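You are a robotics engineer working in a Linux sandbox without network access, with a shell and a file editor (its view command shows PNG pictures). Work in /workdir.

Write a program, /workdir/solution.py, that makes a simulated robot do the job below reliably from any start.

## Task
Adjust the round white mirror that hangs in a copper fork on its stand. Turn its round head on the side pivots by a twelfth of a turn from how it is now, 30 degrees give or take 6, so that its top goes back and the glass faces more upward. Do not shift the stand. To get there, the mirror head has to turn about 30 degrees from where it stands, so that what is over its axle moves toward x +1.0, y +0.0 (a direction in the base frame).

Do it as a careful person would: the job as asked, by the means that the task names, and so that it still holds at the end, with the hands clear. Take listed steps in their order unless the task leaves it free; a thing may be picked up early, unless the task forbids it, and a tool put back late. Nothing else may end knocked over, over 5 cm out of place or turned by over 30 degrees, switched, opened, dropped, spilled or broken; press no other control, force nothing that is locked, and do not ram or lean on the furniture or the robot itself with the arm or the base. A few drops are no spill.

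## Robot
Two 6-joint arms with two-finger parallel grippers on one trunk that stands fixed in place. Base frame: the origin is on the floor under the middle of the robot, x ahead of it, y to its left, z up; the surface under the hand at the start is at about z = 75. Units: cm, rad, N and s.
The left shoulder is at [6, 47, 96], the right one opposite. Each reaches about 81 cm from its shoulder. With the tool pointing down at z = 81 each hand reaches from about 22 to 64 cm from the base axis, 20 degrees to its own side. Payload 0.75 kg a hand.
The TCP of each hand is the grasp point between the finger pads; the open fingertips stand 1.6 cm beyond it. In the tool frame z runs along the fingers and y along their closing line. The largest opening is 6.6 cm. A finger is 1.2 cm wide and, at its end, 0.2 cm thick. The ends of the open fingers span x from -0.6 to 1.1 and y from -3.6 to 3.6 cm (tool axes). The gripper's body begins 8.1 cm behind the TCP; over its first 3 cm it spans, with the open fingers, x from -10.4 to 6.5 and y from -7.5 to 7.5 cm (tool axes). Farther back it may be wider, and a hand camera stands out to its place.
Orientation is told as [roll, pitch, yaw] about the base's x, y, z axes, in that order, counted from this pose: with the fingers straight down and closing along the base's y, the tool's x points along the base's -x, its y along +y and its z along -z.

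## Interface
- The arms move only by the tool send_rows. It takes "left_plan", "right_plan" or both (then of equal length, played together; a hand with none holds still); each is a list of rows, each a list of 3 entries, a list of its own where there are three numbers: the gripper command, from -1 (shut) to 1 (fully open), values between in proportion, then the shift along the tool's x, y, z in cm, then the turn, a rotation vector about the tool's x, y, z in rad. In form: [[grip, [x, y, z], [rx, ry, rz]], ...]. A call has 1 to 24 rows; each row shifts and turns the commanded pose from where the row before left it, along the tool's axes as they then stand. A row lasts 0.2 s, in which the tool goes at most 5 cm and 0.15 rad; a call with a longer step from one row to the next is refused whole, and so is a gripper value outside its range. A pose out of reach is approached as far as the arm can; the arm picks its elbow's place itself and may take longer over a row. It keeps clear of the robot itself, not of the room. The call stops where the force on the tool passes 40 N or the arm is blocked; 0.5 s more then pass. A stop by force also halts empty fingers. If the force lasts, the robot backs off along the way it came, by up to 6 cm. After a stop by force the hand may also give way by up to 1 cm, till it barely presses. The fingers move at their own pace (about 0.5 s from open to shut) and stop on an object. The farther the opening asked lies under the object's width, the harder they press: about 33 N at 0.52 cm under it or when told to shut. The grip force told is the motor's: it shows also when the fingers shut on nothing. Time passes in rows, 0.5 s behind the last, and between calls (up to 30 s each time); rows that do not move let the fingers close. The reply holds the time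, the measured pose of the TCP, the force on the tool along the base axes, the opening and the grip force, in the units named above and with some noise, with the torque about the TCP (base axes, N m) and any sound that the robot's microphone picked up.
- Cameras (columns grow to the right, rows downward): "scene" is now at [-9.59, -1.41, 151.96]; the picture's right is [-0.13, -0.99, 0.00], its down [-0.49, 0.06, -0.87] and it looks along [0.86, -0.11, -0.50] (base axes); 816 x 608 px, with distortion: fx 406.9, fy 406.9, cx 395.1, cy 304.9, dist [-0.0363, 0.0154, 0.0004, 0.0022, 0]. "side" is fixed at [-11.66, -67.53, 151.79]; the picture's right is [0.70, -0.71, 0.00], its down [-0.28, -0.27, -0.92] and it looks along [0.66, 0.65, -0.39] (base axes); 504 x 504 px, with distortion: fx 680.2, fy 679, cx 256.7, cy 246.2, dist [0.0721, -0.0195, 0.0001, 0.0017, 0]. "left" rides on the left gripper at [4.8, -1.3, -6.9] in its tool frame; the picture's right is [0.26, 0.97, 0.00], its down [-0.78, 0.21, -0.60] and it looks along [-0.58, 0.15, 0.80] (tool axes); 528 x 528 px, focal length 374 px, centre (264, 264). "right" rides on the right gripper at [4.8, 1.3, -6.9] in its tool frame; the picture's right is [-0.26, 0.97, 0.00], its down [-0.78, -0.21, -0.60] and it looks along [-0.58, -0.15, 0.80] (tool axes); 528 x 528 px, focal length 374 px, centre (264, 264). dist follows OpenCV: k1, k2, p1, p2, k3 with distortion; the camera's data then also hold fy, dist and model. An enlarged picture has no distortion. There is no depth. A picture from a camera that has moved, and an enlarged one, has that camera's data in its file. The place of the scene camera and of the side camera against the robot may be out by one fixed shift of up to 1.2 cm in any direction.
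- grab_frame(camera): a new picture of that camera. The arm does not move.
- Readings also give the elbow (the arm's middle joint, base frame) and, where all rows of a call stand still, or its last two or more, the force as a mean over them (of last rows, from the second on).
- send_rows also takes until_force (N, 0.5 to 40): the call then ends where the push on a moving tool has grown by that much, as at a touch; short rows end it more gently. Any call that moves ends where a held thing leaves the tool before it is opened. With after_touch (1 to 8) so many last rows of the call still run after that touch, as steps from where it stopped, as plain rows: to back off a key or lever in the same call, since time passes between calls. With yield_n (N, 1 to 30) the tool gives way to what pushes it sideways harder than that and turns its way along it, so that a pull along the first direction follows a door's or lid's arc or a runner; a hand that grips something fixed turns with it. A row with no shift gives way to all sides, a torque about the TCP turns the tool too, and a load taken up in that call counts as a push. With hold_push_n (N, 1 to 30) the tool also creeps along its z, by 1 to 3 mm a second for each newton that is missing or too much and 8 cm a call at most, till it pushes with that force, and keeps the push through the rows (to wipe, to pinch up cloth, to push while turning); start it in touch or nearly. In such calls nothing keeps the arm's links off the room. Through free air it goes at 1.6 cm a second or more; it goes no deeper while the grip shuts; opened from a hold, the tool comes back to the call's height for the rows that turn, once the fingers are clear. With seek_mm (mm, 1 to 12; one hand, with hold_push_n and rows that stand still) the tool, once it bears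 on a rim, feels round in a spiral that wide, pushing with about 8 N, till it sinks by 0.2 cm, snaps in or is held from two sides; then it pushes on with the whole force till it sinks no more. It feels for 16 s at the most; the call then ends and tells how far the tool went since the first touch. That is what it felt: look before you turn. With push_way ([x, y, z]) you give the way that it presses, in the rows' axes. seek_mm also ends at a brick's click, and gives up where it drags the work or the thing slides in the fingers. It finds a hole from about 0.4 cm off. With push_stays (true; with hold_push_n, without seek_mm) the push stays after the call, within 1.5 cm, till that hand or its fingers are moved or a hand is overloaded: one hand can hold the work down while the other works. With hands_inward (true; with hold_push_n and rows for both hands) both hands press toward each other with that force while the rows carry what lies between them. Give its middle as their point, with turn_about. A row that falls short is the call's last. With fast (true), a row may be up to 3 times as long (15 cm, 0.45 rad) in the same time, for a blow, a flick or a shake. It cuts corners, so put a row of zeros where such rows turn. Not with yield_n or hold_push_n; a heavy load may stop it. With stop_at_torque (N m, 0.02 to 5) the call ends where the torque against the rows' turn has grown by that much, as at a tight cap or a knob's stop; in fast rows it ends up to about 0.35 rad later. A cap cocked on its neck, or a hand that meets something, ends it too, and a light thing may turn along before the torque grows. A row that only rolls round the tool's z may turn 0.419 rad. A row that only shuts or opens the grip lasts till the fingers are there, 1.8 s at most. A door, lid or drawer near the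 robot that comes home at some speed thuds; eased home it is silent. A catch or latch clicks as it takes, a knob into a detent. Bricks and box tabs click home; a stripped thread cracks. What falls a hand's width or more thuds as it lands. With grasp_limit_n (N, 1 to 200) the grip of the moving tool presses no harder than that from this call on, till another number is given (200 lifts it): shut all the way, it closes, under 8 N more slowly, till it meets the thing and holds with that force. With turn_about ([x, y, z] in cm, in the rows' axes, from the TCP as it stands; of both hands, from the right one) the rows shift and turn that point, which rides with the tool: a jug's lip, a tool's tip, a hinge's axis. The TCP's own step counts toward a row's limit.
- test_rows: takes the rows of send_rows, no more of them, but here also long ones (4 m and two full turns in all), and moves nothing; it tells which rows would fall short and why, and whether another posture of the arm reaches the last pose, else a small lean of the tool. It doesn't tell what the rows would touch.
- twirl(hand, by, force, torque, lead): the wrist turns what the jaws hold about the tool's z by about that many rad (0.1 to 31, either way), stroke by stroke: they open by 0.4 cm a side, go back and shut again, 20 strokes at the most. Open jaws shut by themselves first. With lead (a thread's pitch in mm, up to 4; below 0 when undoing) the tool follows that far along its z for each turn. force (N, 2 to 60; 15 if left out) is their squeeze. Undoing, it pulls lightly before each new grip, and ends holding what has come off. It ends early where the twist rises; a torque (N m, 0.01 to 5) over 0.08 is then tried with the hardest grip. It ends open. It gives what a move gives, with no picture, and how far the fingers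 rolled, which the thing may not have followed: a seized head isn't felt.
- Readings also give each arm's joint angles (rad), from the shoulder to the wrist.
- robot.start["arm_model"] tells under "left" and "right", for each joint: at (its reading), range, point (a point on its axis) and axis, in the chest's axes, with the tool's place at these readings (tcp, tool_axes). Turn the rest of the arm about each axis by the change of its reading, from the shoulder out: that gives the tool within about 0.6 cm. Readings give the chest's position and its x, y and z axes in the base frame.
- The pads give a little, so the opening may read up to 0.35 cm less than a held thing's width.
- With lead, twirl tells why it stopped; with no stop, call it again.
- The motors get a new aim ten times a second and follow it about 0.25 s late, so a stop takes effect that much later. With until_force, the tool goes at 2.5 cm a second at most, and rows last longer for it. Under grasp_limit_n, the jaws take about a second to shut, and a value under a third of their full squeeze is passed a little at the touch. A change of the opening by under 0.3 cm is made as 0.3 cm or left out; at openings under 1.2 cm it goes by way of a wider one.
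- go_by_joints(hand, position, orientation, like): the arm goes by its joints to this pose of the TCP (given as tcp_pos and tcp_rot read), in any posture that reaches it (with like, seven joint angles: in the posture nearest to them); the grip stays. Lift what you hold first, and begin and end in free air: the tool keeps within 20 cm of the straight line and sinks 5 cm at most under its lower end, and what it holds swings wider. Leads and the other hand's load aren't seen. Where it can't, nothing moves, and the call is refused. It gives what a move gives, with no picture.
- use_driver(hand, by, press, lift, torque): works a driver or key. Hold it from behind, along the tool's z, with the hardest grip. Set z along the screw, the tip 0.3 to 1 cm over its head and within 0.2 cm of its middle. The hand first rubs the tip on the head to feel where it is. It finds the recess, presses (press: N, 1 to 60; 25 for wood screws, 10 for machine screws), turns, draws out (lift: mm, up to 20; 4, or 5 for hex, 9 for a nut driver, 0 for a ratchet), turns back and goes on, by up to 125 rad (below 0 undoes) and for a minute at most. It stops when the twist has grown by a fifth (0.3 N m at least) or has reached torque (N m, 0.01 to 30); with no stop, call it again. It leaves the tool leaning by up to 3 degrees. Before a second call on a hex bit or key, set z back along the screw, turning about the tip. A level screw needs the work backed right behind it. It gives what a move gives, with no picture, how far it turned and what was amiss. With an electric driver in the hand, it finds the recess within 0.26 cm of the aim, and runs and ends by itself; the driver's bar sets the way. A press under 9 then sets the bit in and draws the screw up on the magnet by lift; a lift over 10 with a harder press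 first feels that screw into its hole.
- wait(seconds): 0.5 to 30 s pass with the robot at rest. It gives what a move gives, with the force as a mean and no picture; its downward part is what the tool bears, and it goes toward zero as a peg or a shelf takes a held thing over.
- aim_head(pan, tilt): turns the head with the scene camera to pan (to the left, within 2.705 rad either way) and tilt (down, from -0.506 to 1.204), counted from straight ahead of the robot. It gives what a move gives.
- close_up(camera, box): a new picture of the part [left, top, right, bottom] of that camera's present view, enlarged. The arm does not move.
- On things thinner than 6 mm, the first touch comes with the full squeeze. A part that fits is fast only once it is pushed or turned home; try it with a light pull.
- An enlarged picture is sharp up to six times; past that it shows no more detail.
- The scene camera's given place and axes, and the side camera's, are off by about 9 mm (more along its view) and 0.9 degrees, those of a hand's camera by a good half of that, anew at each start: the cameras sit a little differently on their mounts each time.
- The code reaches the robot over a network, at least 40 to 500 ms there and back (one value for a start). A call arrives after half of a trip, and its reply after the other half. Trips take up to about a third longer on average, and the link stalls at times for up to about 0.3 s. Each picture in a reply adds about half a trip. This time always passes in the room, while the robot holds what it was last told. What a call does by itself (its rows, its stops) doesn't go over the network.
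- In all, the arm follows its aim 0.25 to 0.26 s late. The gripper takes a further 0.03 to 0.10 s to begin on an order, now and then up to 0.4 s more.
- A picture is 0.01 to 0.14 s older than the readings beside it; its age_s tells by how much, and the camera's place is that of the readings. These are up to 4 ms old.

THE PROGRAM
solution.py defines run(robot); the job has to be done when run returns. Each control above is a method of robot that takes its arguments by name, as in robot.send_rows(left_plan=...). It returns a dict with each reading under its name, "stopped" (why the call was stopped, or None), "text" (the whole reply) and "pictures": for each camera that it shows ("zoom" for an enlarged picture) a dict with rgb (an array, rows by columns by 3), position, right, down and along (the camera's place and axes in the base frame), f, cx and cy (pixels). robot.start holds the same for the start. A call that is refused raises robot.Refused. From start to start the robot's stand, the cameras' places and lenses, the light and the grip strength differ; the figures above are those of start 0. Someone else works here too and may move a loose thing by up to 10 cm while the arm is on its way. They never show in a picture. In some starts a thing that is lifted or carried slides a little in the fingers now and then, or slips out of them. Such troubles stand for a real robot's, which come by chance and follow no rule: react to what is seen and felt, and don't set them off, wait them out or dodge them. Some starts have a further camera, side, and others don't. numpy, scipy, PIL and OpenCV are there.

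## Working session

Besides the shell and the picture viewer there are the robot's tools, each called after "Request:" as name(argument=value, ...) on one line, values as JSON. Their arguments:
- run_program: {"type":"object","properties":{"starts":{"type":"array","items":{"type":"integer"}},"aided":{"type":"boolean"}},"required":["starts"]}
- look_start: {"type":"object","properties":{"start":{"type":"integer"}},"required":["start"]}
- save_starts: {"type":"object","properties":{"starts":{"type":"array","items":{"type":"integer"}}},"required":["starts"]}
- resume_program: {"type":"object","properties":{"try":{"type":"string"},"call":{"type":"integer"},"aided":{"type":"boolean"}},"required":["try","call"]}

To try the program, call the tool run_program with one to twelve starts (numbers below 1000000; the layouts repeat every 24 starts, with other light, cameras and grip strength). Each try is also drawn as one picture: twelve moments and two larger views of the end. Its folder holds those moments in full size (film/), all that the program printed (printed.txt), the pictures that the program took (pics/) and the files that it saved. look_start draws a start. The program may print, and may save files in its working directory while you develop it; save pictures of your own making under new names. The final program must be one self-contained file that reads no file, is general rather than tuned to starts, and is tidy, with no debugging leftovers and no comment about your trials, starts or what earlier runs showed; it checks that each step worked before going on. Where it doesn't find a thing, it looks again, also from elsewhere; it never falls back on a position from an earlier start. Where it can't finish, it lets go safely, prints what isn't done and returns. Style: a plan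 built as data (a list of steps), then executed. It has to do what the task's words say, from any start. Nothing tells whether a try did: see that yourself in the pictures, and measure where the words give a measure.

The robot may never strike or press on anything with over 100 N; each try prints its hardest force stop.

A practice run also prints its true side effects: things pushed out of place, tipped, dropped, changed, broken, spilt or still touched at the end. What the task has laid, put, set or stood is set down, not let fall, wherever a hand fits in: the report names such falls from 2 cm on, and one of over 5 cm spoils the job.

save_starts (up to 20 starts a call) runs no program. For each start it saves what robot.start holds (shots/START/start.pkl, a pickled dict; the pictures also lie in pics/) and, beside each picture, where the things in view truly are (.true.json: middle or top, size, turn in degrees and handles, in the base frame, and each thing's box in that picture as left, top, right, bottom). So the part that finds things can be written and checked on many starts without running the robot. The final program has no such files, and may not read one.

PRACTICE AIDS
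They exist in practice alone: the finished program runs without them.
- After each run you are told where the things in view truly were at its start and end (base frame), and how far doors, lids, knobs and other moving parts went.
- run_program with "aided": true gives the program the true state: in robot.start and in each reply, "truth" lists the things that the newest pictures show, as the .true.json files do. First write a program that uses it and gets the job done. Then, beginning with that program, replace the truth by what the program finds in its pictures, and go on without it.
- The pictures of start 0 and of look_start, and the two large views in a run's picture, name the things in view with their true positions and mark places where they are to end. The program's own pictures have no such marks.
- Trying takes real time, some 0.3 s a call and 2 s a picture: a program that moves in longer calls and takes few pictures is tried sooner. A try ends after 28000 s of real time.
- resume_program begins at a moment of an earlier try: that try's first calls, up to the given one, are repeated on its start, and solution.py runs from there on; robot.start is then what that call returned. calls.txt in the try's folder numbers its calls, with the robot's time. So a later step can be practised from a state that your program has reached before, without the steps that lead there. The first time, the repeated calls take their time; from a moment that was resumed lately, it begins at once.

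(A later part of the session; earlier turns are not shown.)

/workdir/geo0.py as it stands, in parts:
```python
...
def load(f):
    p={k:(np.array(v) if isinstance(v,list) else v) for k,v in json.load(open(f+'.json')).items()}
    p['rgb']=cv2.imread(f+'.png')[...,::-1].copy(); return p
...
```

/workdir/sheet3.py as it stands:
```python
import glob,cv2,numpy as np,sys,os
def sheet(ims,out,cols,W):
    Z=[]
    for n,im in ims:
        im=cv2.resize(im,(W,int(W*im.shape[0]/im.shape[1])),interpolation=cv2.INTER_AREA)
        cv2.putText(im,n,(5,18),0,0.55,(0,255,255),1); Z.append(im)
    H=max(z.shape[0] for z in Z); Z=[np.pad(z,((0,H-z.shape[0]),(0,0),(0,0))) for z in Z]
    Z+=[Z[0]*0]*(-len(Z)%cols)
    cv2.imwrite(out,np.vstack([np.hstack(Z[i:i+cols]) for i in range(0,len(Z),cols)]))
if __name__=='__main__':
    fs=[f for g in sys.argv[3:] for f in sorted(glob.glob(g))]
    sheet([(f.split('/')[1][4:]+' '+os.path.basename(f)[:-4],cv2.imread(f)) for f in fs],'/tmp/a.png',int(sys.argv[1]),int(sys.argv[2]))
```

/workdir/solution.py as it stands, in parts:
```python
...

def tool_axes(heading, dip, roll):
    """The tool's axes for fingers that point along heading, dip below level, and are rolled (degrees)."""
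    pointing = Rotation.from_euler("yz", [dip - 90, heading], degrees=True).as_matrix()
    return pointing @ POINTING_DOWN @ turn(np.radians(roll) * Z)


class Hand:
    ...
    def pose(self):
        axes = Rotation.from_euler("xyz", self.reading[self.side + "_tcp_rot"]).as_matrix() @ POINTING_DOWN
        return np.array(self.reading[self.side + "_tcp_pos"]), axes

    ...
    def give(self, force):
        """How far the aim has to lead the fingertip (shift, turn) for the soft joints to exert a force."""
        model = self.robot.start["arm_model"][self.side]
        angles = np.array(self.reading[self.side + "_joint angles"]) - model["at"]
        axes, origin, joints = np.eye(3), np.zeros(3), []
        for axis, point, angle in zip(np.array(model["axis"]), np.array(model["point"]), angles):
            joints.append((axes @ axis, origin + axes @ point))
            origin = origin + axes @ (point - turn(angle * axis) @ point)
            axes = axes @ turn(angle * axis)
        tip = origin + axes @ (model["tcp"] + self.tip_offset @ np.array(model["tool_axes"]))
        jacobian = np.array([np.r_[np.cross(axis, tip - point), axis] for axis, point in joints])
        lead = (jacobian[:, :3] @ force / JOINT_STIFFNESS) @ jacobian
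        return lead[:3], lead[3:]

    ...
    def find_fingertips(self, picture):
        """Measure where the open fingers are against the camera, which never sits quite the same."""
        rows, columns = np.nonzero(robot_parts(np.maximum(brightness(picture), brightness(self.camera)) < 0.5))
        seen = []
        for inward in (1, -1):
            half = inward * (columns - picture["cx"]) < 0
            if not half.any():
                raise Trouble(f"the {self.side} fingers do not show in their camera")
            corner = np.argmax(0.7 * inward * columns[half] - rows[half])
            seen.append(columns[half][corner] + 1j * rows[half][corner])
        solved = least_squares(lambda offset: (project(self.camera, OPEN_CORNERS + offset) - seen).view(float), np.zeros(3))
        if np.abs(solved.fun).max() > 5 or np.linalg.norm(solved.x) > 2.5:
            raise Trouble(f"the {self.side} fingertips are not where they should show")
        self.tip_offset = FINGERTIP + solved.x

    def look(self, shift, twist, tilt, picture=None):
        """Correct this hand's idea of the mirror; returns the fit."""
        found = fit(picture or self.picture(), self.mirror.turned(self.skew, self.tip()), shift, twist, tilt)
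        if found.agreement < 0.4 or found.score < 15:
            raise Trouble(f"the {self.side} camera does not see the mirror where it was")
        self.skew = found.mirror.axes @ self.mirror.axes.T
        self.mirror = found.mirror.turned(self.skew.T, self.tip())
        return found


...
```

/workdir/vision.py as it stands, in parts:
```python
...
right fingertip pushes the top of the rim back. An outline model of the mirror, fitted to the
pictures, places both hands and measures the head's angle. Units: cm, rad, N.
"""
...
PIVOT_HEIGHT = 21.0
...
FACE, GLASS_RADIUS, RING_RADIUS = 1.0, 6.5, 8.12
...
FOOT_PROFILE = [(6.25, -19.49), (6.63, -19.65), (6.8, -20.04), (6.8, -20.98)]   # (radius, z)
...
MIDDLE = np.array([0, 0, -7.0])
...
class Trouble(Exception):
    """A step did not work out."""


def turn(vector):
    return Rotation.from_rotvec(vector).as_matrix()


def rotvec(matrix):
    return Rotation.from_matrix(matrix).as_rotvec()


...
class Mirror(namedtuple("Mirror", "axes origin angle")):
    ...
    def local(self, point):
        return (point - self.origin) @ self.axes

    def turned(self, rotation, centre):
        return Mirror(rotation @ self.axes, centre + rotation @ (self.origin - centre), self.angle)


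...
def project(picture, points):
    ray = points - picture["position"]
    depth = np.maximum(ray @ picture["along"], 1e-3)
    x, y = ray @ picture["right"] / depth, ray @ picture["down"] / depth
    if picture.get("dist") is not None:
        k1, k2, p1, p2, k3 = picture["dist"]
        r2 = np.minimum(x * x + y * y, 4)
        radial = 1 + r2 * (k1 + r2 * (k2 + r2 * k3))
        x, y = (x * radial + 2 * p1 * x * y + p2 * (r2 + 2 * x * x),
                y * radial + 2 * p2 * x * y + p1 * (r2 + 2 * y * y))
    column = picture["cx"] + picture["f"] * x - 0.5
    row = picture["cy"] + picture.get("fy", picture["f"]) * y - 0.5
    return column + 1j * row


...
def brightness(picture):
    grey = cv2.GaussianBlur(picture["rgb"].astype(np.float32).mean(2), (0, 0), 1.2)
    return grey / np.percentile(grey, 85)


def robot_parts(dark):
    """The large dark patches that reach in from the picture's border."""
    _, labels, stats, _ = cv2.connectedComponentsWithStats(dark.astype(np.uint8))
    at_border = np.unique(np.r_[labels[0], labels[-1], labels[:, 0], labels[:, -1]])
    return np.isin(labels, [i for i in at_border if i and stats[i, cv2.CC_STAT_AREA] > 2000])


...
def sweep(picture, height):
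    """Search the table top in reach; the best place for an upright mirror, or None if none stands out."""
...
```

```bash
cd /workdir && cp motion.py motion_v1.py && cat > motion.py <<'E'
# ---------------------------------------------------------------- the hands

POINTING_DOWN = np.diag([-1.0, 1, -1])
FINGERTIP = np.array([-0.3, 0, 1.6])   # where the shut fingers touch, in the tool frame
OPEN_CORNERS = np.array([[0.89, -3.35, 1.52], [0.89, 3.35, 1.52]])   # the corners nearest the hand's camera
JOINT_STIFFNESS = np.array([200, 210, np.inf, 210, 40, 60, 40]) * 100.0   # N cm / rad
OPEN, SHUT = 1.0, -1.0


def tool_axes(heading, dip, roll):
    """The tool's axes for fingers that point along heading, dip below level, and are rolled (degrees)."""
    pointing = Rotation.from_euler("yz", [dip - 90, heading], degrees=True).as_matrix()
    return pointing @ POINTING_DOWN @ turn(np.radians(roll) * Z)


class Hand:
    """One arm, moved by its fingertip and guided by its own camera."""

    def __init__(self, robot, side, stance):
        self.robot, self.side, self.reading = robot, side, robot.start
        self.stance = stance            # the tool's axes at work, in the mirror's frame
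        self.aim = self.pose()          # the commanded pose, which the soft arm trails
        self.home = self.aim
        self.grip = OPEN
        self.tip_offset = FINGERTIP
        self.mirror = None              # as this hand sees it; None while the hand is at home
        self.skew = np.eye(3)           # from the tool's true orientation to the one that is read
        self.unloaded = None            # the aim's lead and axes from before the fingertip bore on something
        (position, axes), picture = self.aim, robot.start["pictures"][side]
        self.camera = {**picture, "position": (picture["position"] - position) @ axes,
                       **{name: picture[name] @ axes for name in ("right", "down", "along")}}   # in the tool frame

    def pose(self):
        axes = Rotation.from_euler("xyz", self.reading[self.side + "_tcp_rot"]).as_matrix() @ POINTING_DOWN
        return np.array(self.reading[self.side + "_tcp_pos"]), axes

    def force(self):
        return np.array(self.reading[self.side + "_force"])

    def tip(self):
        position, axes = self.pose()
        return position + axes @ self.tip_offset

    def aimed_tip(self):
        return self.aim[0] + self.aim[1] @ self.tip_offset

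    def place(self):
        """The fingertip in the mirror's frame."""
        return self.mirror.local(self.tip())

    def move(self, tip, axes, row_length):
        """Aim the fingertip straight at a point while the tool turns evenly."""
        start, start_axes = self.aimed_tip(), self.aim[1]
        twist = rotvec(axes @ start_axes.T)
        count = int(max(np.linalg.norm(tip - start) / row_length, np.linalg.norm(twist) / 0.12)) + 1
        for shares in np.array_split(np.arange(1, count + 1) / count, -(-count // 24)):
            (position, old), rows = self.aim, []
            for share in shares:
                new = turn(share * twist) @ start_axes
                target = start + share * (tip - start) - new @ self.tip_offset
                rows.append([self.grip, ((target - position) @ old).tolist(), rotvec(old.T @ new).tolist()])
                position, old = target, new
            self.reading = self.robot.send_rows(**{self.side + "_plan": rows})
            self.aim = self.pose() if self.reading["stopped"] else (position, old)
            require(not self.reading["stopped"], f"the {self.side} arm was stopped ({self.reading['stopped']})")

    def shift(self, by, row_length):
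        """Shift the aim along the mirror's axes."""
        self.move(self.aimed_tip() + self.mirror.axes @ by, self.aim[1], row_length)

    def approach(self, place, row_length):
        """Go to a place in the mirror's frame, in the working stance."""
        self.move(self.mirror.point(place), self.skew @ self.mirror.axes @ self.stance, row_length)

    def settle(self, place, tolerance):
        """Bring the fingertip to a place near by, making up for the way it trails."""
        for _ in range(4):
            self.shift(place - self.place(), 0.6)
            if np.linalg.norm(place - self.place()) < tolerance:
                return
        raise Trouble(f"the {self.side} fingertip does not get to its place")

    def give(self, force):
        """How far the aim has to lead the fingertip (shift, turn) for the soft joints to exert a force."""
        model = self.robot.start["arm_model"][self.side]
        angles = np.array(self.reading[self.side + "_joint angles"]) - model["at"]
        axes, origin, joints = np.eye(3), np.zeros(3), []
        for axis, point, angle in zip(np.array(model["axis"]), np.array(model["point"]), angles):
            joints.append((axes @ axis, origin + axes @ point))
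            origin = origin + axes @ (point - turn(angle * axis) @ point)
            axes = axes @ turn(angle * axis)
        tip = origin + axes @ (model["tcp"] + self.tip_offset @ np.array(model["tool_axes"]))
        jacobian = np.array([np.r_[np.cross(axis, tip - point), axis] for axis, point in joints])
        lead = (jacobian[:, :3] @ force / JOINT_STIFFNESS) @ jacobian
        return lead[:3], lead[3:]

    def begin_bearing(self):
        self.unloaded = self.aimed_tip() - self.tip(), self.aim[1]

    def bear(self, point, force, row_length):
        """Make the fingertip exert a force at a point."""
        (trail, axes), (shift, twist) = self.unloaded, self.give(force)
        self.move(point + trail + shift, turn(twist) @ axes, row_length)

    def end_bearing(self):
        if self.unloaded:
            self.bear(self.tip(), np.zeros(3), 0.5)
            self.unloaded = None

    def go_home(self):
        if np.linalg.norm(self.aimed_tip() - self.tip()) > 4:   # a stop has reset the command
            self.aim = self.pose()
        position, axes = self.home
        self.move(position + axes @ self.tip_offset, axes, 3)
        self.mirror = None

    def picture(self):
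        return self.robot.grab_frame(camera=self.side)["pictures"][self.side]

    def find_fingertips(self, picture):
        """Measure where the open fingers are against the camera, which never sits quite the same."""
        rows, columns = np.nonzero(robot_parts(np.maximum(brightness(picture), brightness(self.camera)) < 0.5))
        seen = []
        for inward in (1, -1):
            half = inward * (columns - picture["cx"]) < 0
            require(half.any(), f"the {self.side} fingers do not show in their camera")
            corner = np.argmax(0.7 * inward * columns[half] - rows[half])
            seen.append(columns[half][corner] + 1j * rows[half][corner])
        solved = least_squares(lambda offset: (project(self.camera, OPEN_CORNERS + offset) - seen).view(float),
                               np.zeros(3))
        require(np.abs(solved.fun).max() < 5 and np.linalg.norm(solved.x) < 2.5,
                f"the {self.side} fingertips are not where they should show")
        self.tip_offset = FINGERTIP + solved.x

    def look(self, picture, shift, twist, tilt):
        """Correct the mirror's place; as far as the whole stand seems turned, the tool's orientation is misread."""
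        found = fit(picture, self.mirror.turned(self.skew, self.tip()), shift, twist, tilt)
        require(found.agreement > 0.4 and found.score > 15, f"the {self.side} camera does not see the mirror")
        self.skew = found.mirror.axes @ self.mirror.axes.T
        self.mirror = found.mirror.turned(self.skew.T, self.tip())

    def survey(self, mirror, subject, distance):
        """Take the camera to a distance from a place on the mirror, and find both fingers and mirror."""
        self.mirror, self.grip = mirror, OPEN
        tip_from_subject = self.tip_offset - self.camera["position"] - distance * self.camera["along"]
        self.approach(subject + self.stance @ tip_from_subject, 3)
        picture = self.picture()
        self.find_fingertips(picture)
        self.look(picture, 9, 0.06, 0.03)


# ---------------------------------------------------------------- the job

TABLE_HEIGHT = 75.0
SEARCH_VIEWS = [(0, 0.75), (0.45, 0.6), (-0.45, 0.6)]   # pan and tilt of the robot's head
WANTED_TURN, TURN_TOLERANCE = np.radians(30), np.radians(6)
ATTEMPTS = 4

# Stances and spots are in the mirror's frame. The holder presses beside the button, near the foot's
# front edge; the pusher bears on the white ring over the glass.
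HOLD_STANCE, HOLD_SPOT = tool_axes(-20, 46, 135), np.array([-5.8, 2.5, FOOT_PROFILE[0][1]])
PUSH_STANCE, PUSH_SPOT = tool_axes(50, 40, 90), np.array([-FACE, 0, 7.6])
HOLD_FORCE, MOST_PUSH = 32.0, 25.0
PUSH_STEP, STAND_PLAY = 0.6, 0.5


class Job:
    def __init__(self, robot):
        self.robot = robot
        self.holder, self.pusher = Hand(robot, "left", HOLD_STANCE), Hand(robot, "right", PUSH_STANCE)
        self.view = robot.start["pictures"]["scene"]
        self.mirror = None        # as the scene camera sees it
        self.untouched = None     # the mirror just before it was first held
        self.turned = None        # the head's turn, measured with the hands clear

    def aim_head(self, pan, tilt):
        self.robot.aim_head(pan=float(pan), tilt=float(tilt))
        self.view = self.robot.grab_frame(camera="scene")["pictures"]["scene"]

    def close_up(self, guess, shift, twist, tilt):
        """Measure the mirror in an enlarged picture of the scene camera; tells whether it was there."""
        height, width = self.view["rgb"].shape[:2]
        middle = guess.point(MIDDLE)
        centre = project(self.view, middle)
        half = 17 * self.view["f"] / np.linalg.norm(middle - self.view["position"]) * (width / height + 1j)
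        box = np.clip(np.array([centre - half, centre + half]).view(float), 0, [width, height] * 2)
        picture = self.robot.close_up(camera="scene", box=[int(edge) for edge in box])["pictures"]["zoom"]
        found = fit(picture, guess, shift, twist, tilt)
        seen = found.agreement > 0.4 and found.score > 80
        if seen:
            self.mirror = found.mirror
        return seen

    def watch(self):
        """Follow the mirror while the hands are at it, looking more widely if it is lost."""
        require(self.close_up(self.mirror, 1, 0.02, 0.08) or self.close_up(self.mirror, 2, 0.04, 0.3),
                "the scene camera has lost the mirror")

    def candidates(self):
        """Where the mirror was last seen, then the best place in each of several views."""
        yield self.mirror
        yield sweep(self.view, TABLE_HEIGHT + PIVOT_HEIGHT)
        for pan, tilt in SEARCH_VIEWS:
            self.aim_head(pan, tilt)
            yield sweep(self.view, TABLE_HEIGHT + PIVOT_HEIGHT)

    def find_mirror(self):
        for guess in filter(None, self.candidates()):
            if guess is not self.mirror:
                x, y, z = guess.point(MIDDLE) - self.view["position"]
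                self.aim_head(np.arctan2(y, x), np.arctan2(-z, np.hypot(x, y)))
            if self.close_up(guess, 4, 0.08, 0.4):
                return
        raise Trouble("it is in none of the views")

    def reach_foot(self):
        hand, forward = self.holder, HOLD_STANCE[:, 2]
        hand.survey(self.mirror, [-2, 0, -15], 38)
        hand.approach(HOLD_SPOT - 7 * forward + 2.5 * Z, 2.5)
        hand.look(hand.picture(), 3, 0.02, 0.01)
        self.watch()
        self.untouched = self.untouched or self.mirror
        hand.grip = SHUT
        hand.approach(HOLD_SPOT - forward + 2 * Z, 1)
        hand.look(hand.picture(), 1.5, 0.02, 0.01)
        hand.settle(HOLD_SPOT + 0.7 * Z, 0.6)

    def hold_foot(self):
        hand = self.holder
        hand.shift(HOLD_SPOT - 0.4 * Z - hand.place(), 0.3)
        hand.begin_bearing()
        point, press = hand.tip(), 0
        for _ in range(8):
            missing = HOLD_FORCE - hand.force()[2]
            if missing < 1.5 or np.linalg.norm(hand.force()) > HOLD_FORCE + 3:
                break
            press += min(0.8 * missing, 7)
            hand.bear(point, -press * Z, 0.3)
            require(np.linalg.norm(hand.place() - HOLD_SPOT) < 1, "the fingertip does not rest on the foot")
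        require(hand.force()[2] > 0.8 * HOLD_FORCE, "the fingertip does not press hard enough")
        self.watch()

    def reach_rim(self):
        hand = self.pusher

        def before_rim(gap):
            return turn(hand.mirror.angle * Y) @ (PUSH_SPOT - gap * X)

        hand.survey(self.mirror, [0, 0, -4], 34)
        hand.approach(before_rim(5) + 2 * Z, 2)
        hand.look(hand.picture(), 3, 0.02, 0.02)
        hand.grip = SHUT
        hand.settle(before_rim(2), 1.2)
        hand.settle(before_rim(0.7), 0.6)

    def push_head(self):
        """Lead the fingertip along the rim's arc in short steps, measuring the head after each."""
        hand, held = self.pusher, self.mirror
        radius, lift = np.linalg.norm(PUSH_SPOT), 0.0
        hand.begin_bearing()
        for _ in range(30):
            to_go = self.untouched.angle + WANTED_TURN - self.mirror.angle
            if to_go < np.radians(1.5):
                return
            x, _, z = hand.place()
            angle = np.arctan2(x, z) - np.arctan2(PUSH_SPOT[0], PUSH_SPOT[2])
            require(angle < self.mirror.angle + 0.2, "the fingertip has slid off the rim")
            onward = hand.mirror.axes @ turn(angle * Y) @ X
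            lead = (hand.aimed_tip() - hand.unloaded[0] - hand.tip()) @ onward + min(PUSH_STEP, radius * to_go)
            push = lead / (hand.give(onward)[0] @ onward)
            require(push < MOST_PUSH, "the head does not yield")
            lift = np.clip(lift + 0.6 * (radius - np.hypot(x, z)), -0.5, 2)
            hand.bear(hand.mirror.point(turn(angle * Y) @ (PUSH_SPOT + lift * Z)), push * onward, 0.2)
            self.watch()
            require(np.linalg.norm(held.local(self.mirror.origin)[:2]) < STAND_PLAY, "the stand gives way")
        raise Trouble("the head does not get to its angle")

    def leave_rim(self):
        hand = self.pusher
        if hand.mirror:
            hand.end_bearing()
            hand.shift(np.array([-3, -1, 4]), 1)
            hand.shift(np.array([-5, -8, 4]), 2)
            hand.go_home()

    def leave_foot(self):
        hand, forward = self.holder, HOLD_STANCE[:, 2]
        if hand.mirror:
            hand.end_bearing()
            for _ in range(5):
                height = (hand.place() - HOLD_SPOT)[2]
                if height > 0.8:
                    break
                hand.shift((1.5 - height) * Z, 0.5)
            hand.shift(-4 * forward + 1.5 * Z, 1)
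            hand.shift(-12 * forward + 3 * Z, 3)
            hand.go_home()

    def measure_turn(self):
        self.turned = None
        if self.untouched:
            self.find_mirror()
            self.turned = self.mirror.angle - self.untouched.angle

    def report(self):
        if self.turned is None:
            return "Not done: no turn of the mirror's head could be measured."
        shift = np.linalg.norm(self.untouched.local(self.mirror.origin)[:2])
        done = abs(self.turned - WANTED_TURN) < TURN_TOLERANCE and shift < 2 * STAND_PLAY
        return (f"{'Done' if done else 'Not done'}: the head has turned back by {np.degrees(self.turned):.1f} "
                f"degrees, and the stand is {shift:.1f} cm from where it was.")


Step = namedtuple("Step", "name action even_after_trouble")

PLAN = [
    Step("find the mirror", Job.find_mirror, False),
    Step("bring the left fingertip over the foot", Job.reach_foot, False),
    Step("hold the foot down", Job.hold_foot, False),
    Step("bring the right fingertip before the rim", Job.reach_rim, False),
    Step("push the head back", Job.push_head, False),
    Step("take the right hand away", Job.leave_rim, True),
    Step("take the left hand away", Job.leave_foot, True),
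    Step("measure the turn", Job.measure_turn, True),
]


def execute(plan, job):
    """Go through the steps; tells whether all of them worked."""
    all_well = True
    for step in plan:
        if all_well or step.even_after_trouble:
            try:
                step.action(job)
            except (Trouble, job.robot.Refused) as trouble:
                print(f"Could not {step.name}: {trouble}.")
                all_well = False
    return all_well


def run(robot):
    job = Job(robot)
    for _ in range(ATTEMPTS):
        execute(PLAN, job)
        hands_clear = not (job.holder.mirror or job.pusher.mirror)
        if hands_clear and job.turned is not None and job.turned > WANTED_TURN - TURN_TOLERANCE / 2:
            break
    print(job.report())
E
python3 - <<'E'
v=open('/workdir/vision.py').read()
v=v.replace('''    """A step did not work out."""

''','''    """A step did not work out."""


def require(condition, otherwise):
    if not condition:
        raise Trouble(otherwise)

''')
open('/workdir/vision.py','w').write(v)
E
cat > dev.py <<'E'


# ======== development wrapper
import pickle, sys
np.set_printoptions(precision=2, suppress=True, linewidth=220)
_OUT=[]; _T={}; _D=[]
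def _log(*a): _OUT.append(' '.join(str(x) for x in a))
def _tru():
    o=''
    if 'mirror head' in _T: o+=f"TRUE {_T['mirror head']['now']} {_T['mirror head']['centre']}"
    if 'lighted mirror' in _T: o+=f" yaw {_T['lighted mirror']['yaw']+90} tilt {_T['lighted mirror']['tilt']}"
    return o
class _Robot:
    def __init__(s,r): s.r=r; s.start=r.start; s.Refused=r.Refused
    def __getattr__(s,n):
        f=getattr(s.r,n)
        def g(**k):
            r=f(**k); _T.update({t['name']:t for t in r.get('truth',[])}); _T['last']=r; return r
        return g
_move=Hand.move
def _m(s,*a,**k):
    try: _move(s,*a,**k)
    finally:
        o='left' if s.side=='right' else 'right'
        _log(s.side[0],sys._getframe(1).f_code.co_name[:6],sys._getframe(2).f_code.co_name[:7],s.reading['time'],'tip',s.place() if s.mirror else s.tip(),'lead',s.aimed_tip()-s.tip(),np.degrees(rotvec(s.aim[1]@s.pose()[1].T)).round(0),'F',s.force().round(0),*(['Fl',np.round(s.reading[o+'_force'])] if o=='left' else []),_tru(),s.reading['stopped'] or '')
Hand.move=_m
_bear=Hand.bear
def _b(s,p,f,r):
    _bear(s,p,f,r)
    if s.side=='right': _log(f'  force {np.linalg.norm(f):.1f} r {np.hypot(*s.place()[::2]):.2f}')
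Hand.bear=_b
_fit=fit
def fit(*a):
    _D[:]=[_fit(*a)]; return _D[0]
_look=Hand.look
def _l(s,*a,**k):
    try: _look(s,*a,**k)
    finally: f=_D[0]; _log('  LOOK',s.side,f'{f.score:.0f} {f.agreement:.2f} ang {np.degrees(f.mirror.angle):.1f} tip',s.place(),'skew',np.degrees(rotvec(s.skew)).round(1),'off',s.tip_offset-FINGERTIP)
Hand.look=_l
_cu=Job.close_up
def _c(s,*a,**k):
    r=_cu(s,*a,**k); f=_D[0]; _log(f'  ZOOM {f.score:.0f} {f.agreement:.2f} ang {np.degrees(f.mirror.angle):.1f}',f.mirror.origin,'rot',np.degrees(rotvec(f.mirror.axes)).round(1),'|',_tru()); return r
Job.close_up=_c
_run=run
def run(robot):
    import traceback
    try: _run(_Robot(robot))
    except Exception: _log(traceback.format_exc()); print(traceback.format_exc()[-300:])
    open('log.txt','w').write('\n'.join(_OUT)+'\n')
E
cat vision.py <(echo; echo) motion.py dev.py > solution.py; python3 -c "import solution"
cat > stats.py <<'E'
import sys,re,glob,numpy as np
for d in sorted(sum((glob.glob(f'runs/{p}_start*') for p in sys.argv[1:]),[]),key=lambda d:(d[5:8],int(d.split('start')[1]))):
    try: L=open(d+'/log.txt').read().splitlines()
    except Exception: print(d,'no log'); continue
    f=[(float(l.split()[1]),float(l.split()[3])) for l in L if l.startswith('  force')]
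    f=[x for x in f if x[0]>0]
    lk=' '.join(l.split()[1][0]+l.split()[2]+'/'+l.split()[3][1:] for l in L if l.startswith('  LOOK'))
    z=np.array([[float(l.split()[1]),float(l.split()[2])] for l in L if l.startswith('  ZOOM')])
    Fs=[np.linalg.norm([float(x) for x in re.search(r' F \[([^\]]*)\]',l).group(1).split()]) for l in L if ' F [' in l]
    tilt=max([int(m.group(1)) for l in L for m in [re.search(r'tilt (\d+)',l)] if m] or [-1])
    s=f'{d[5:]:14s}'
    if f:
        F=np.array(f); s+=f' n {len(f):2d} Fmax {F[:,0].max():4.1f} r {F[:,1].min():.1f}-{F[:,1].max():.1f}'
    print(s,f'|F| {max(Fs):.0f} tilt {tilt} zoom {z[:,0].min():.0f}/{z[:,1].min():.2f}',lk)
E
```

```text
(no output)
```

Request:
run_program(starts=[9,10,11,12], aided=true)

```text
start 9: the program ran to its end; ended at 84 s after 57 calls; force stops 0; side effects: none; picture: runs/014_start9/film.png
truly, at the start (base frame, cm): mirror head middle [46.2, -10.0, 96.0], turned to 0.0 degrees (shut 0.0, open 50.0); lid middle [50.0, 63.5, 87.7], turned -78.0 degrees; rinsing dish middle [47.5, 53.0, 77.3], turned -90.0 degrees; micellar water bottle middle [50.0, 63.5, 81.6], turned -78.0 degrees; lid middle [55.5, 41.5, 79.8], turned -70.0 degrees
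truly, at the end (base frame, cm): mirror head middle [46.2, -10.0, 96.0], turned to 30.9 degrees (shut 0.0, open 50.0); lid middle [50.0, 63.5, 87.7], turned -78.0 degrees; rinsing dish middle [47.5, 53.0, 77.3], turned -90.0 degrees; micellar water bottle middle [50.0, 63.5, 81.6], turned -78.0 degrees; lid middle [55.5, 41.5, 79.8], turned -70.0 degrees
truly, parts that move: mirror head turns from 0 (shut) to 50 (open) degrees: 0 at the start, 0 to 30.9 on the way, 30.9 at the end; powder compact lid turns from 0 (shut) to 125 (open) degrees: 110 at the start, 110 to 110 on the way, 110 at the end; mirror light button slides from 0 (shut) to 2 (open) mm: -0 at the start, -0 to -0 on the way, -0 at the end; locking flap turns from 0 (shut) to 100 (open) degrees: -0 at the start, -0 to -0 on the way, -0 at the end
Done: the head has turned back by 31.6 degrees, and the stand is 0.0 cm from where it was.

start 10: the program ran to its end; ended at 83 s after 55 calls; force stops 0; side effects: none; picture: runs/014_start10/film.png
truly, at the start (base frame, cm): mirror head middle [46.2, -5.0, 96.0], turned to 0.0 degrees (shut 0.0, open 50.0); lid middle [50.0, 68.5, 87.7], turned -78.0 degrees; lid middle [55.5, 46.5, 79.8], turned -70.0 degrees; rinsing dish middle [47.5, 58.0, 77.3], turned -90.0 degrees
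truly, at the end (base frame, cm): mirror head middle [46.3, -5.1, 96.0], turned to 30.1 degrees (shut 0.0, open 50.0); lid middle [50.0, 68.5, 87.7], turned -78.0 degrees; lid middle [55.5, 46.5, 79.8], turned -70.0 degrees; rinsing dish middle [47.5, 58.0, 77.3], turned -90.0 degrees
truly, parts that move: mirror head turns from 0 (shut) to 50 (open) degrees: 0 at the start, 0 to 30.1 on the way, 30.1 at the end; powder compact lid turns from 0 (shut) to 125 (open) degrees: 110 at the start, 110 to 110 on the way, 110 at the end; mirror light button slides from 0 (shut) to 2 (open) mm: -0 at the start, -0 to -0 on the way, -0 at the end; locking flap turns from 0 (shut) to 100 (open) degrees: -0 at the start, -0 to -0 on the way, -0 at the end
Done: the head has turned back by 30.7 degrees, and the stand is 0.2 cm from where it was.

start 11: the program ran to its end; ended at 67 s after 26 calls; force stops 0; side effects: none; picture: runs/014_start11/film.png
truly, at the start (base frame, cm): mirror head middle [46.2, -10.0, 96.0], turned to 0.0 degrees (shut 0.0, open 50.0); lid middle [50.0, 63.5, 87.7], turned -78.0 degrees; rinsing dish middle [47.5, 53.0, 77.3], turned -90.0 degrees; micellar water bottle middle [50.0, 63.5, 81.6], turned -78.0 degrees; lid middle [55.5, 41.5, 79.8], turned -70.0 degrees
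truly, at the end (base frame, cm): mirror head middle [46.2, -10.0, 96.0], turned to 0.0 degrees (shut 0.0, open 50.0); lid middle [50.0, 63.5, 87.7], turned -78.0 degrees; rinsing dish middle [47.5, 53.0, 77.3], turned -90.0 degrees; micellar water bottle middle [50.0, 63.5, 81.6], turned -78.0 degrees; lid middle [55.5, 41.5, 79.8], turned -70.0 degrees
truly, parts that move: mirror head turns from 0 (shut) to 50 (open) degrees: 0 at the start, 0 to 0 on the way, 0 at the end; powder compact lid turns from 0 (shut) to 125 (open) degrees: 110 at the start, 110 to 110 on the way, 110 at the end; mirror light button slides from 0 (shut) to 2 (open) mm: -0 at the start, -0 to -0 on the way, -0 at the end
Could not bring the left fingertip over the foot: the left fingertips are not where they should show.
Could not bring the left fingertip over the foot: the left fingertips are not where they should show.
Could not bring the left fingertip over the foot: the left fingertips are not where they should show.
Could not bring the left fingertip over the foot: the left fingertips are not where they should show.
Not done: no turn of the mirror's head could be measured.

start 12: the program ran to its end; ended at 78 s after 52 calls; force stops 0; side effects: none; picture: runs/014_start12/film.png
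truly, at the start (base frame, cm): mirror head middle [46.2, -5.0, 96.0], turned to 0.0 degrees (shut 0.0, open 50.0); lid middle [50.0, 68.5, 87.7], turned -78.0 degrees; lid middle [55.5, 46.5, 79.8], turned -70.0 degrees; rinsing dish middle [47.5, 58.0, 77.3], turned -90.0 degrees
truly, at the end (base frame, cm): mirror head middle [46.4, -5.1, 96.0], turned to 30.4 degrees (shut 0.0, open 50.0); lid middle [50.0, 68.5, 87.7], turned -78.0 degrees; lid middle [55.5, 46.5, 79.8], turned -70.0 degrees; rinsing dish middle [47.5, 58.0, 77.3], turned -90.0 degrees
truly, parts that move: mirror head turns from 0 (shut) to 50 (open) degrees: 0 at the start, 0 to 30.4 on the way, 30.4 at the end; powder compact lid turns from 0 (shut) to 125 (open) degrees: 110 at the start, 110 to 110 on the way, 110 at the end; mirror light button slides from 0 (shut) to 2 (open) mm: -0 at the start, -0 to -0 on the way, -0 at the end; locking flap turns from 0 (shut) to 100 (open) degrees: -0 at the start, -0 to -0 on the way, -0 at the end
Done: the head has turned back by 30.9 degrees, and the stand is 0.2 cm from where it was.
```

```bash
cd /workdir && python3 stats.py 014; ls runs/014_start11/pics | grep png | head -8; python3 sheet3.py 3 420 runs/014_start11/pics/000_left.png $(ls runs/014_start11/pics/*_left.png | sed -n 2p) runs/014_start11/pics/000_right.png
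```

```text
014_start9     n 11 Fmax 19.0 r 7.3-8.1 |F| 32 tilt 0 zoom 201/0.69 l156/.60 l75/.64 l30/.57 r254/.69 r148/.66
014_start10    n 10 Fmax 14.2 r 7.3-7.9 |F| 36 tilt 0 zoom 209/0.70 l174/.63 l77/.64 l33/.60 r215/.71 r177/.68
014_start11    |F| 16 tilt 0 zoom 293/0.69 
014_start12    n  9 Fmax 11.6 r 7.5-7.8 |F| 33 tilt 0 zoom 196/0.67 l135/.60 l72/.62 l27/.52 r256/.70 r161/.62
000_left.png
000_right.png
000_scene.png
000_side.png
002_scene.png
003_zoom.png
006_left.png
011_zoom.png
```

View /tmp/a.png

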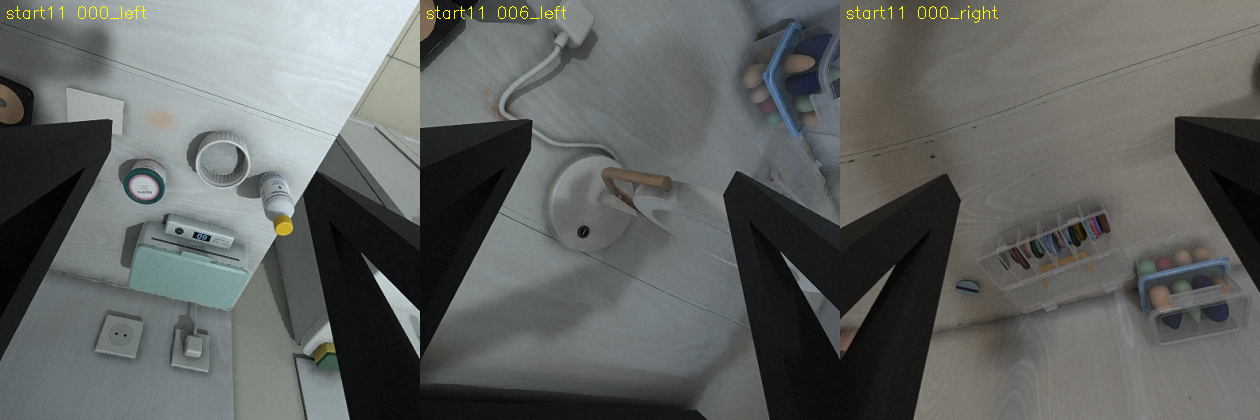

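```bash
cd /workdir && cat geo0.py | head -30 && python3 - <<'E'
import numpy as np, cv2, glob
from solution import *
from geo0 import load
a=load('runs/014_start11/pics/000_left'); b=load('runs/014_start11/pics/006_left')
m=robot_parts(np.maximum(brightness(a),brightness(b))<0.5)
m1=brightness(a)<0.5; m2=brightness(b)<0.5
cv2.imwrite('/tmp/a.png',cv2.resize(np.hstack([m1,m2,m]).astype(np.uint8)*255,None,fx=.6,fy=.6))
E
```

```text
import numpy as np,cv2,json,pickle
from scipy.spatial.transform import Rotation as Ro
def load(f):
    p={k:(np.array(v) if isinstance(v,list) else v) for k,v in json.load(open(f+'.json')).items()}
    p['rgb']=cv2.imread(f+'.png')[...,::-1].copy(); return p
def back(p,uv,axis,val):
    d=p['along']+p['right']*(uv[0]-p['cx'])/p['f']+p['down']*(uv[1]-p['cy'])/p['f']
    return p['position']+d*(val-p['position'][axis])/d[axis]
if __name__=='__main__':
    np.set_printoptions(precision=2,suppress=True)
    p=load('runs/003_start0/pics/002_zoom')
    for n,uv in dict(lt=(99,327),rt=(676,261),lc=(128,500),rc=(673,428),lb=(268,556),rb=(548,521),lpin=(120,338),rpin=(659,277)).items(): print(n,back(p,uv,0,51.2))
    for n,uv in dict(gl=(191,340),gr=(595,292),gt=(395,168),gb=(380,473),rl=(143,345),rr=(641,285),rtop=(400,127),rbot=(380,506)).items(): print(n,back(p,uv,0,50.2))
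    p=load('runs/003_start0/pics/001_zoom')
    for n,uv in dict(l=(303,478),r=(524,470),back=(410,378),btn=(419,516),bl=(404,517),br=(434,516),post=(411,444),pl=(398,440),pr=(424,440)).items(): print(n,back(p,uv,2,76.7))
    print(back(p,(415,578),2,75.2))
    im=cv2.imread('runs/004_start0/pics/031_right.png'); im2=cv2.imread('runs/004_start0/pics/034_right.png'); im3=cv2.imread('runs/004_start0/pics/013_right.png')
    o=np.hstack([cv2.resize(im2,None,fx=1.5,fy=1.5),cv2.resize(im3[200:464,200:464],None,fx=3,fy=3)])
    cv2.imwrite('/tmp/a.png',(255*(o/255.)**.7).astype(np.uint8))
```

View /tmp/a.png

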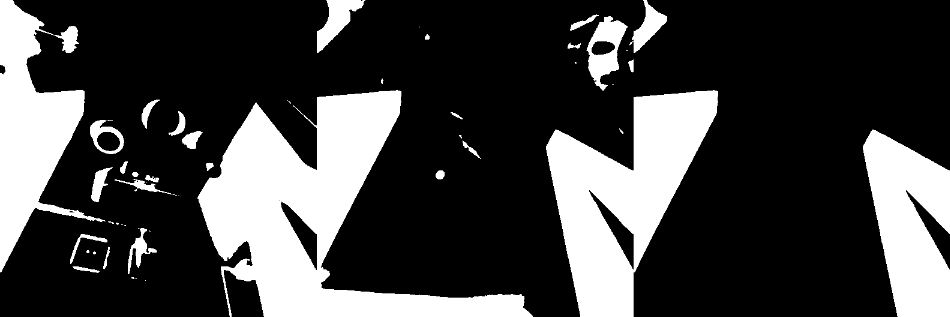

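```bash
cd /workdir && python3 - <<'E'
m=open('motion.py').read()
old=m[m.index("    def find_fingertips"):m.index("        solved = least_squares")]
new='''    def find_fingertips(self, picture):
        """Measure where the open fingers are against the camera, which never sits quite the same."""
        self.brightest = np.maximum(self.brightest, brightness(picture))
        seen = []
        for inward in (1, -1):
            half = inward * (np.arange(self.brightest.shape[1]) - picture["cx"]) < 0
            count, labels, stats, _ = cv2.connectedComponentsWithStats(((self.brightest < 0.5) & half).astype(np.uint8))
            require(count > 1, f"the {self.side} fingers do not show in their camera")
            rows, columns = np.nonzero(labels == 1 + stats[1:, cv2.CC_STAT_AREA].argmax())
            corner = np.argmax(0.7 * inward * columns - rows)
            seen.append(columns[corner] + 1j * rows[corner])
'''
m=m.replace(old,new)
m=m.replace('''for name in ("right", "down", "along")}}   # in the tool frame
''','''for name in ("right", "down", "along")}}   # in the tool frame
        self.brightest = brightness(picture)   # over all views; only the fingers stay dark in it
''')
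old=m[m.index("    def survey"):m.index("# ---------------------------------------------------------------- the job")]
new='''    def survey(self, mirror, views):
        """Find the fingers and the mirror from the first of the views (place looked at, distance) that shows them."""
        self.mirror, self.grip = mirror, OPEN
        for subject, distance in views:
            tip_from_subject = self.tip_offset - self.camera["position"] - distance * self.camera["along"]
            self.approach(subject + self.stance @ tip_from_subject, 3)
            picture = self.picture()
            try:
                self.find_fingertips(picture)
                return self.look(picture, 9, 0.06, 0.03)
            except Trouble as trouble:
                last_trouble = trouble
        raise last_trouble


'''
m=m.replace(old,new)
m=m.replace("hand.survey(self.mirror, [-2, 0, -15], 38)","hand.survey(self.mirror, HOLD_VIEWS)")
m=m.replace("hand.survey(self.mirror, [0, 0, -4], 34)","hand.survey(self.mirror, PUSH_VIEWS)")
m=m.replace('''HOLD_FORCE, MOST_PUSH''','''HOLD_VIEWS = [([-2, 0, -15], 38), ([-6, 2, -13], 42)]
PUSH_VIEWS = [([0, 0, -4], 34), ([-1, -4, -2], 38)]
HOLD_FORCE, MOST_PUSH''',1)
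open('motion.py','w').write(m)
E
cat > mk.sh <<'E'
#!/bin/bash
cd /workdir
if [ "$1" = final ]; then cat vision.py <(echo; echo) motion.py > solution.py; else cat vision.py <(echo; echo) motion.py dev.py > solution.py; fi
python3 -c "import solution"
E
chmod +x mk.sh; ./mk.sh
cat > t10.py <<'E'
import glob,numpy as np,pickle,sys
import solution as S
from geo0 import load
class R: pass
for d in sorted(sum((glob.glob(f'runs/{p}_start*') for p in sys.argv[1:]),[])):
    n=int(d.split('start')[1]); out=d[5:]
    try: st=pickle.load(open(f'shots/{n}/start.pkl','rb'))
    except Exception: continue
    r=R(); r.start=st
    for side in ('left','right'):
        f=sorted(glob.glob(f'{d}/pics/*_{side}.png'))
        if len(f)<2: continue
        h=S.Hand(r,side,None)
        try: h.find_fingertips(load(f[1][:-4])); out+=f' {side} {np.round(h.tip_offset-S.FINGERTIP,2)}'
        except S.Trouble as e: out+=f' {e}'
    print(out)
E
python3 t10.py 012 014
```

```text
012_start0 left [-0.37 -0.41 -0.02] right [-0.16 -0.09 -0.27]
012_start2 left [-0.04  0.09 -0.36]
012_start3 left [ 0.08  0.26 -0.55] right [0.22 0.33 0.16]
012_start4 left [ 0.43 -0.15  0.61] right [-0.18 -0.21 -0.01]
012_start5 left [-0.14  0.07  0.14] right [-0.11  0.5   0.24]
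012_start6 left [ 0.3  -0.03 -0.24] right [ 0.29  0.63 -0.43]
012_start7 left [-0.56  0.03  0.37] right [-0.22  0.15 -0.11]
012_start8 left [0.03 0.73 0.04] right [ 0.05 -0.31  0.87]
014_start10 left [-0.08 -0.37 -0.09] right [-0.95 -0.27  0.8 ]
014_start11 left [0.07 0.11 0.28]
014_start12 left [ 0.21 -0.05  0.23] right [ 0.2  -0.19 -0.26]
014_start9 left [ 0.23 -0.68  0.41] right [-0.03  0.05  0.26]
```

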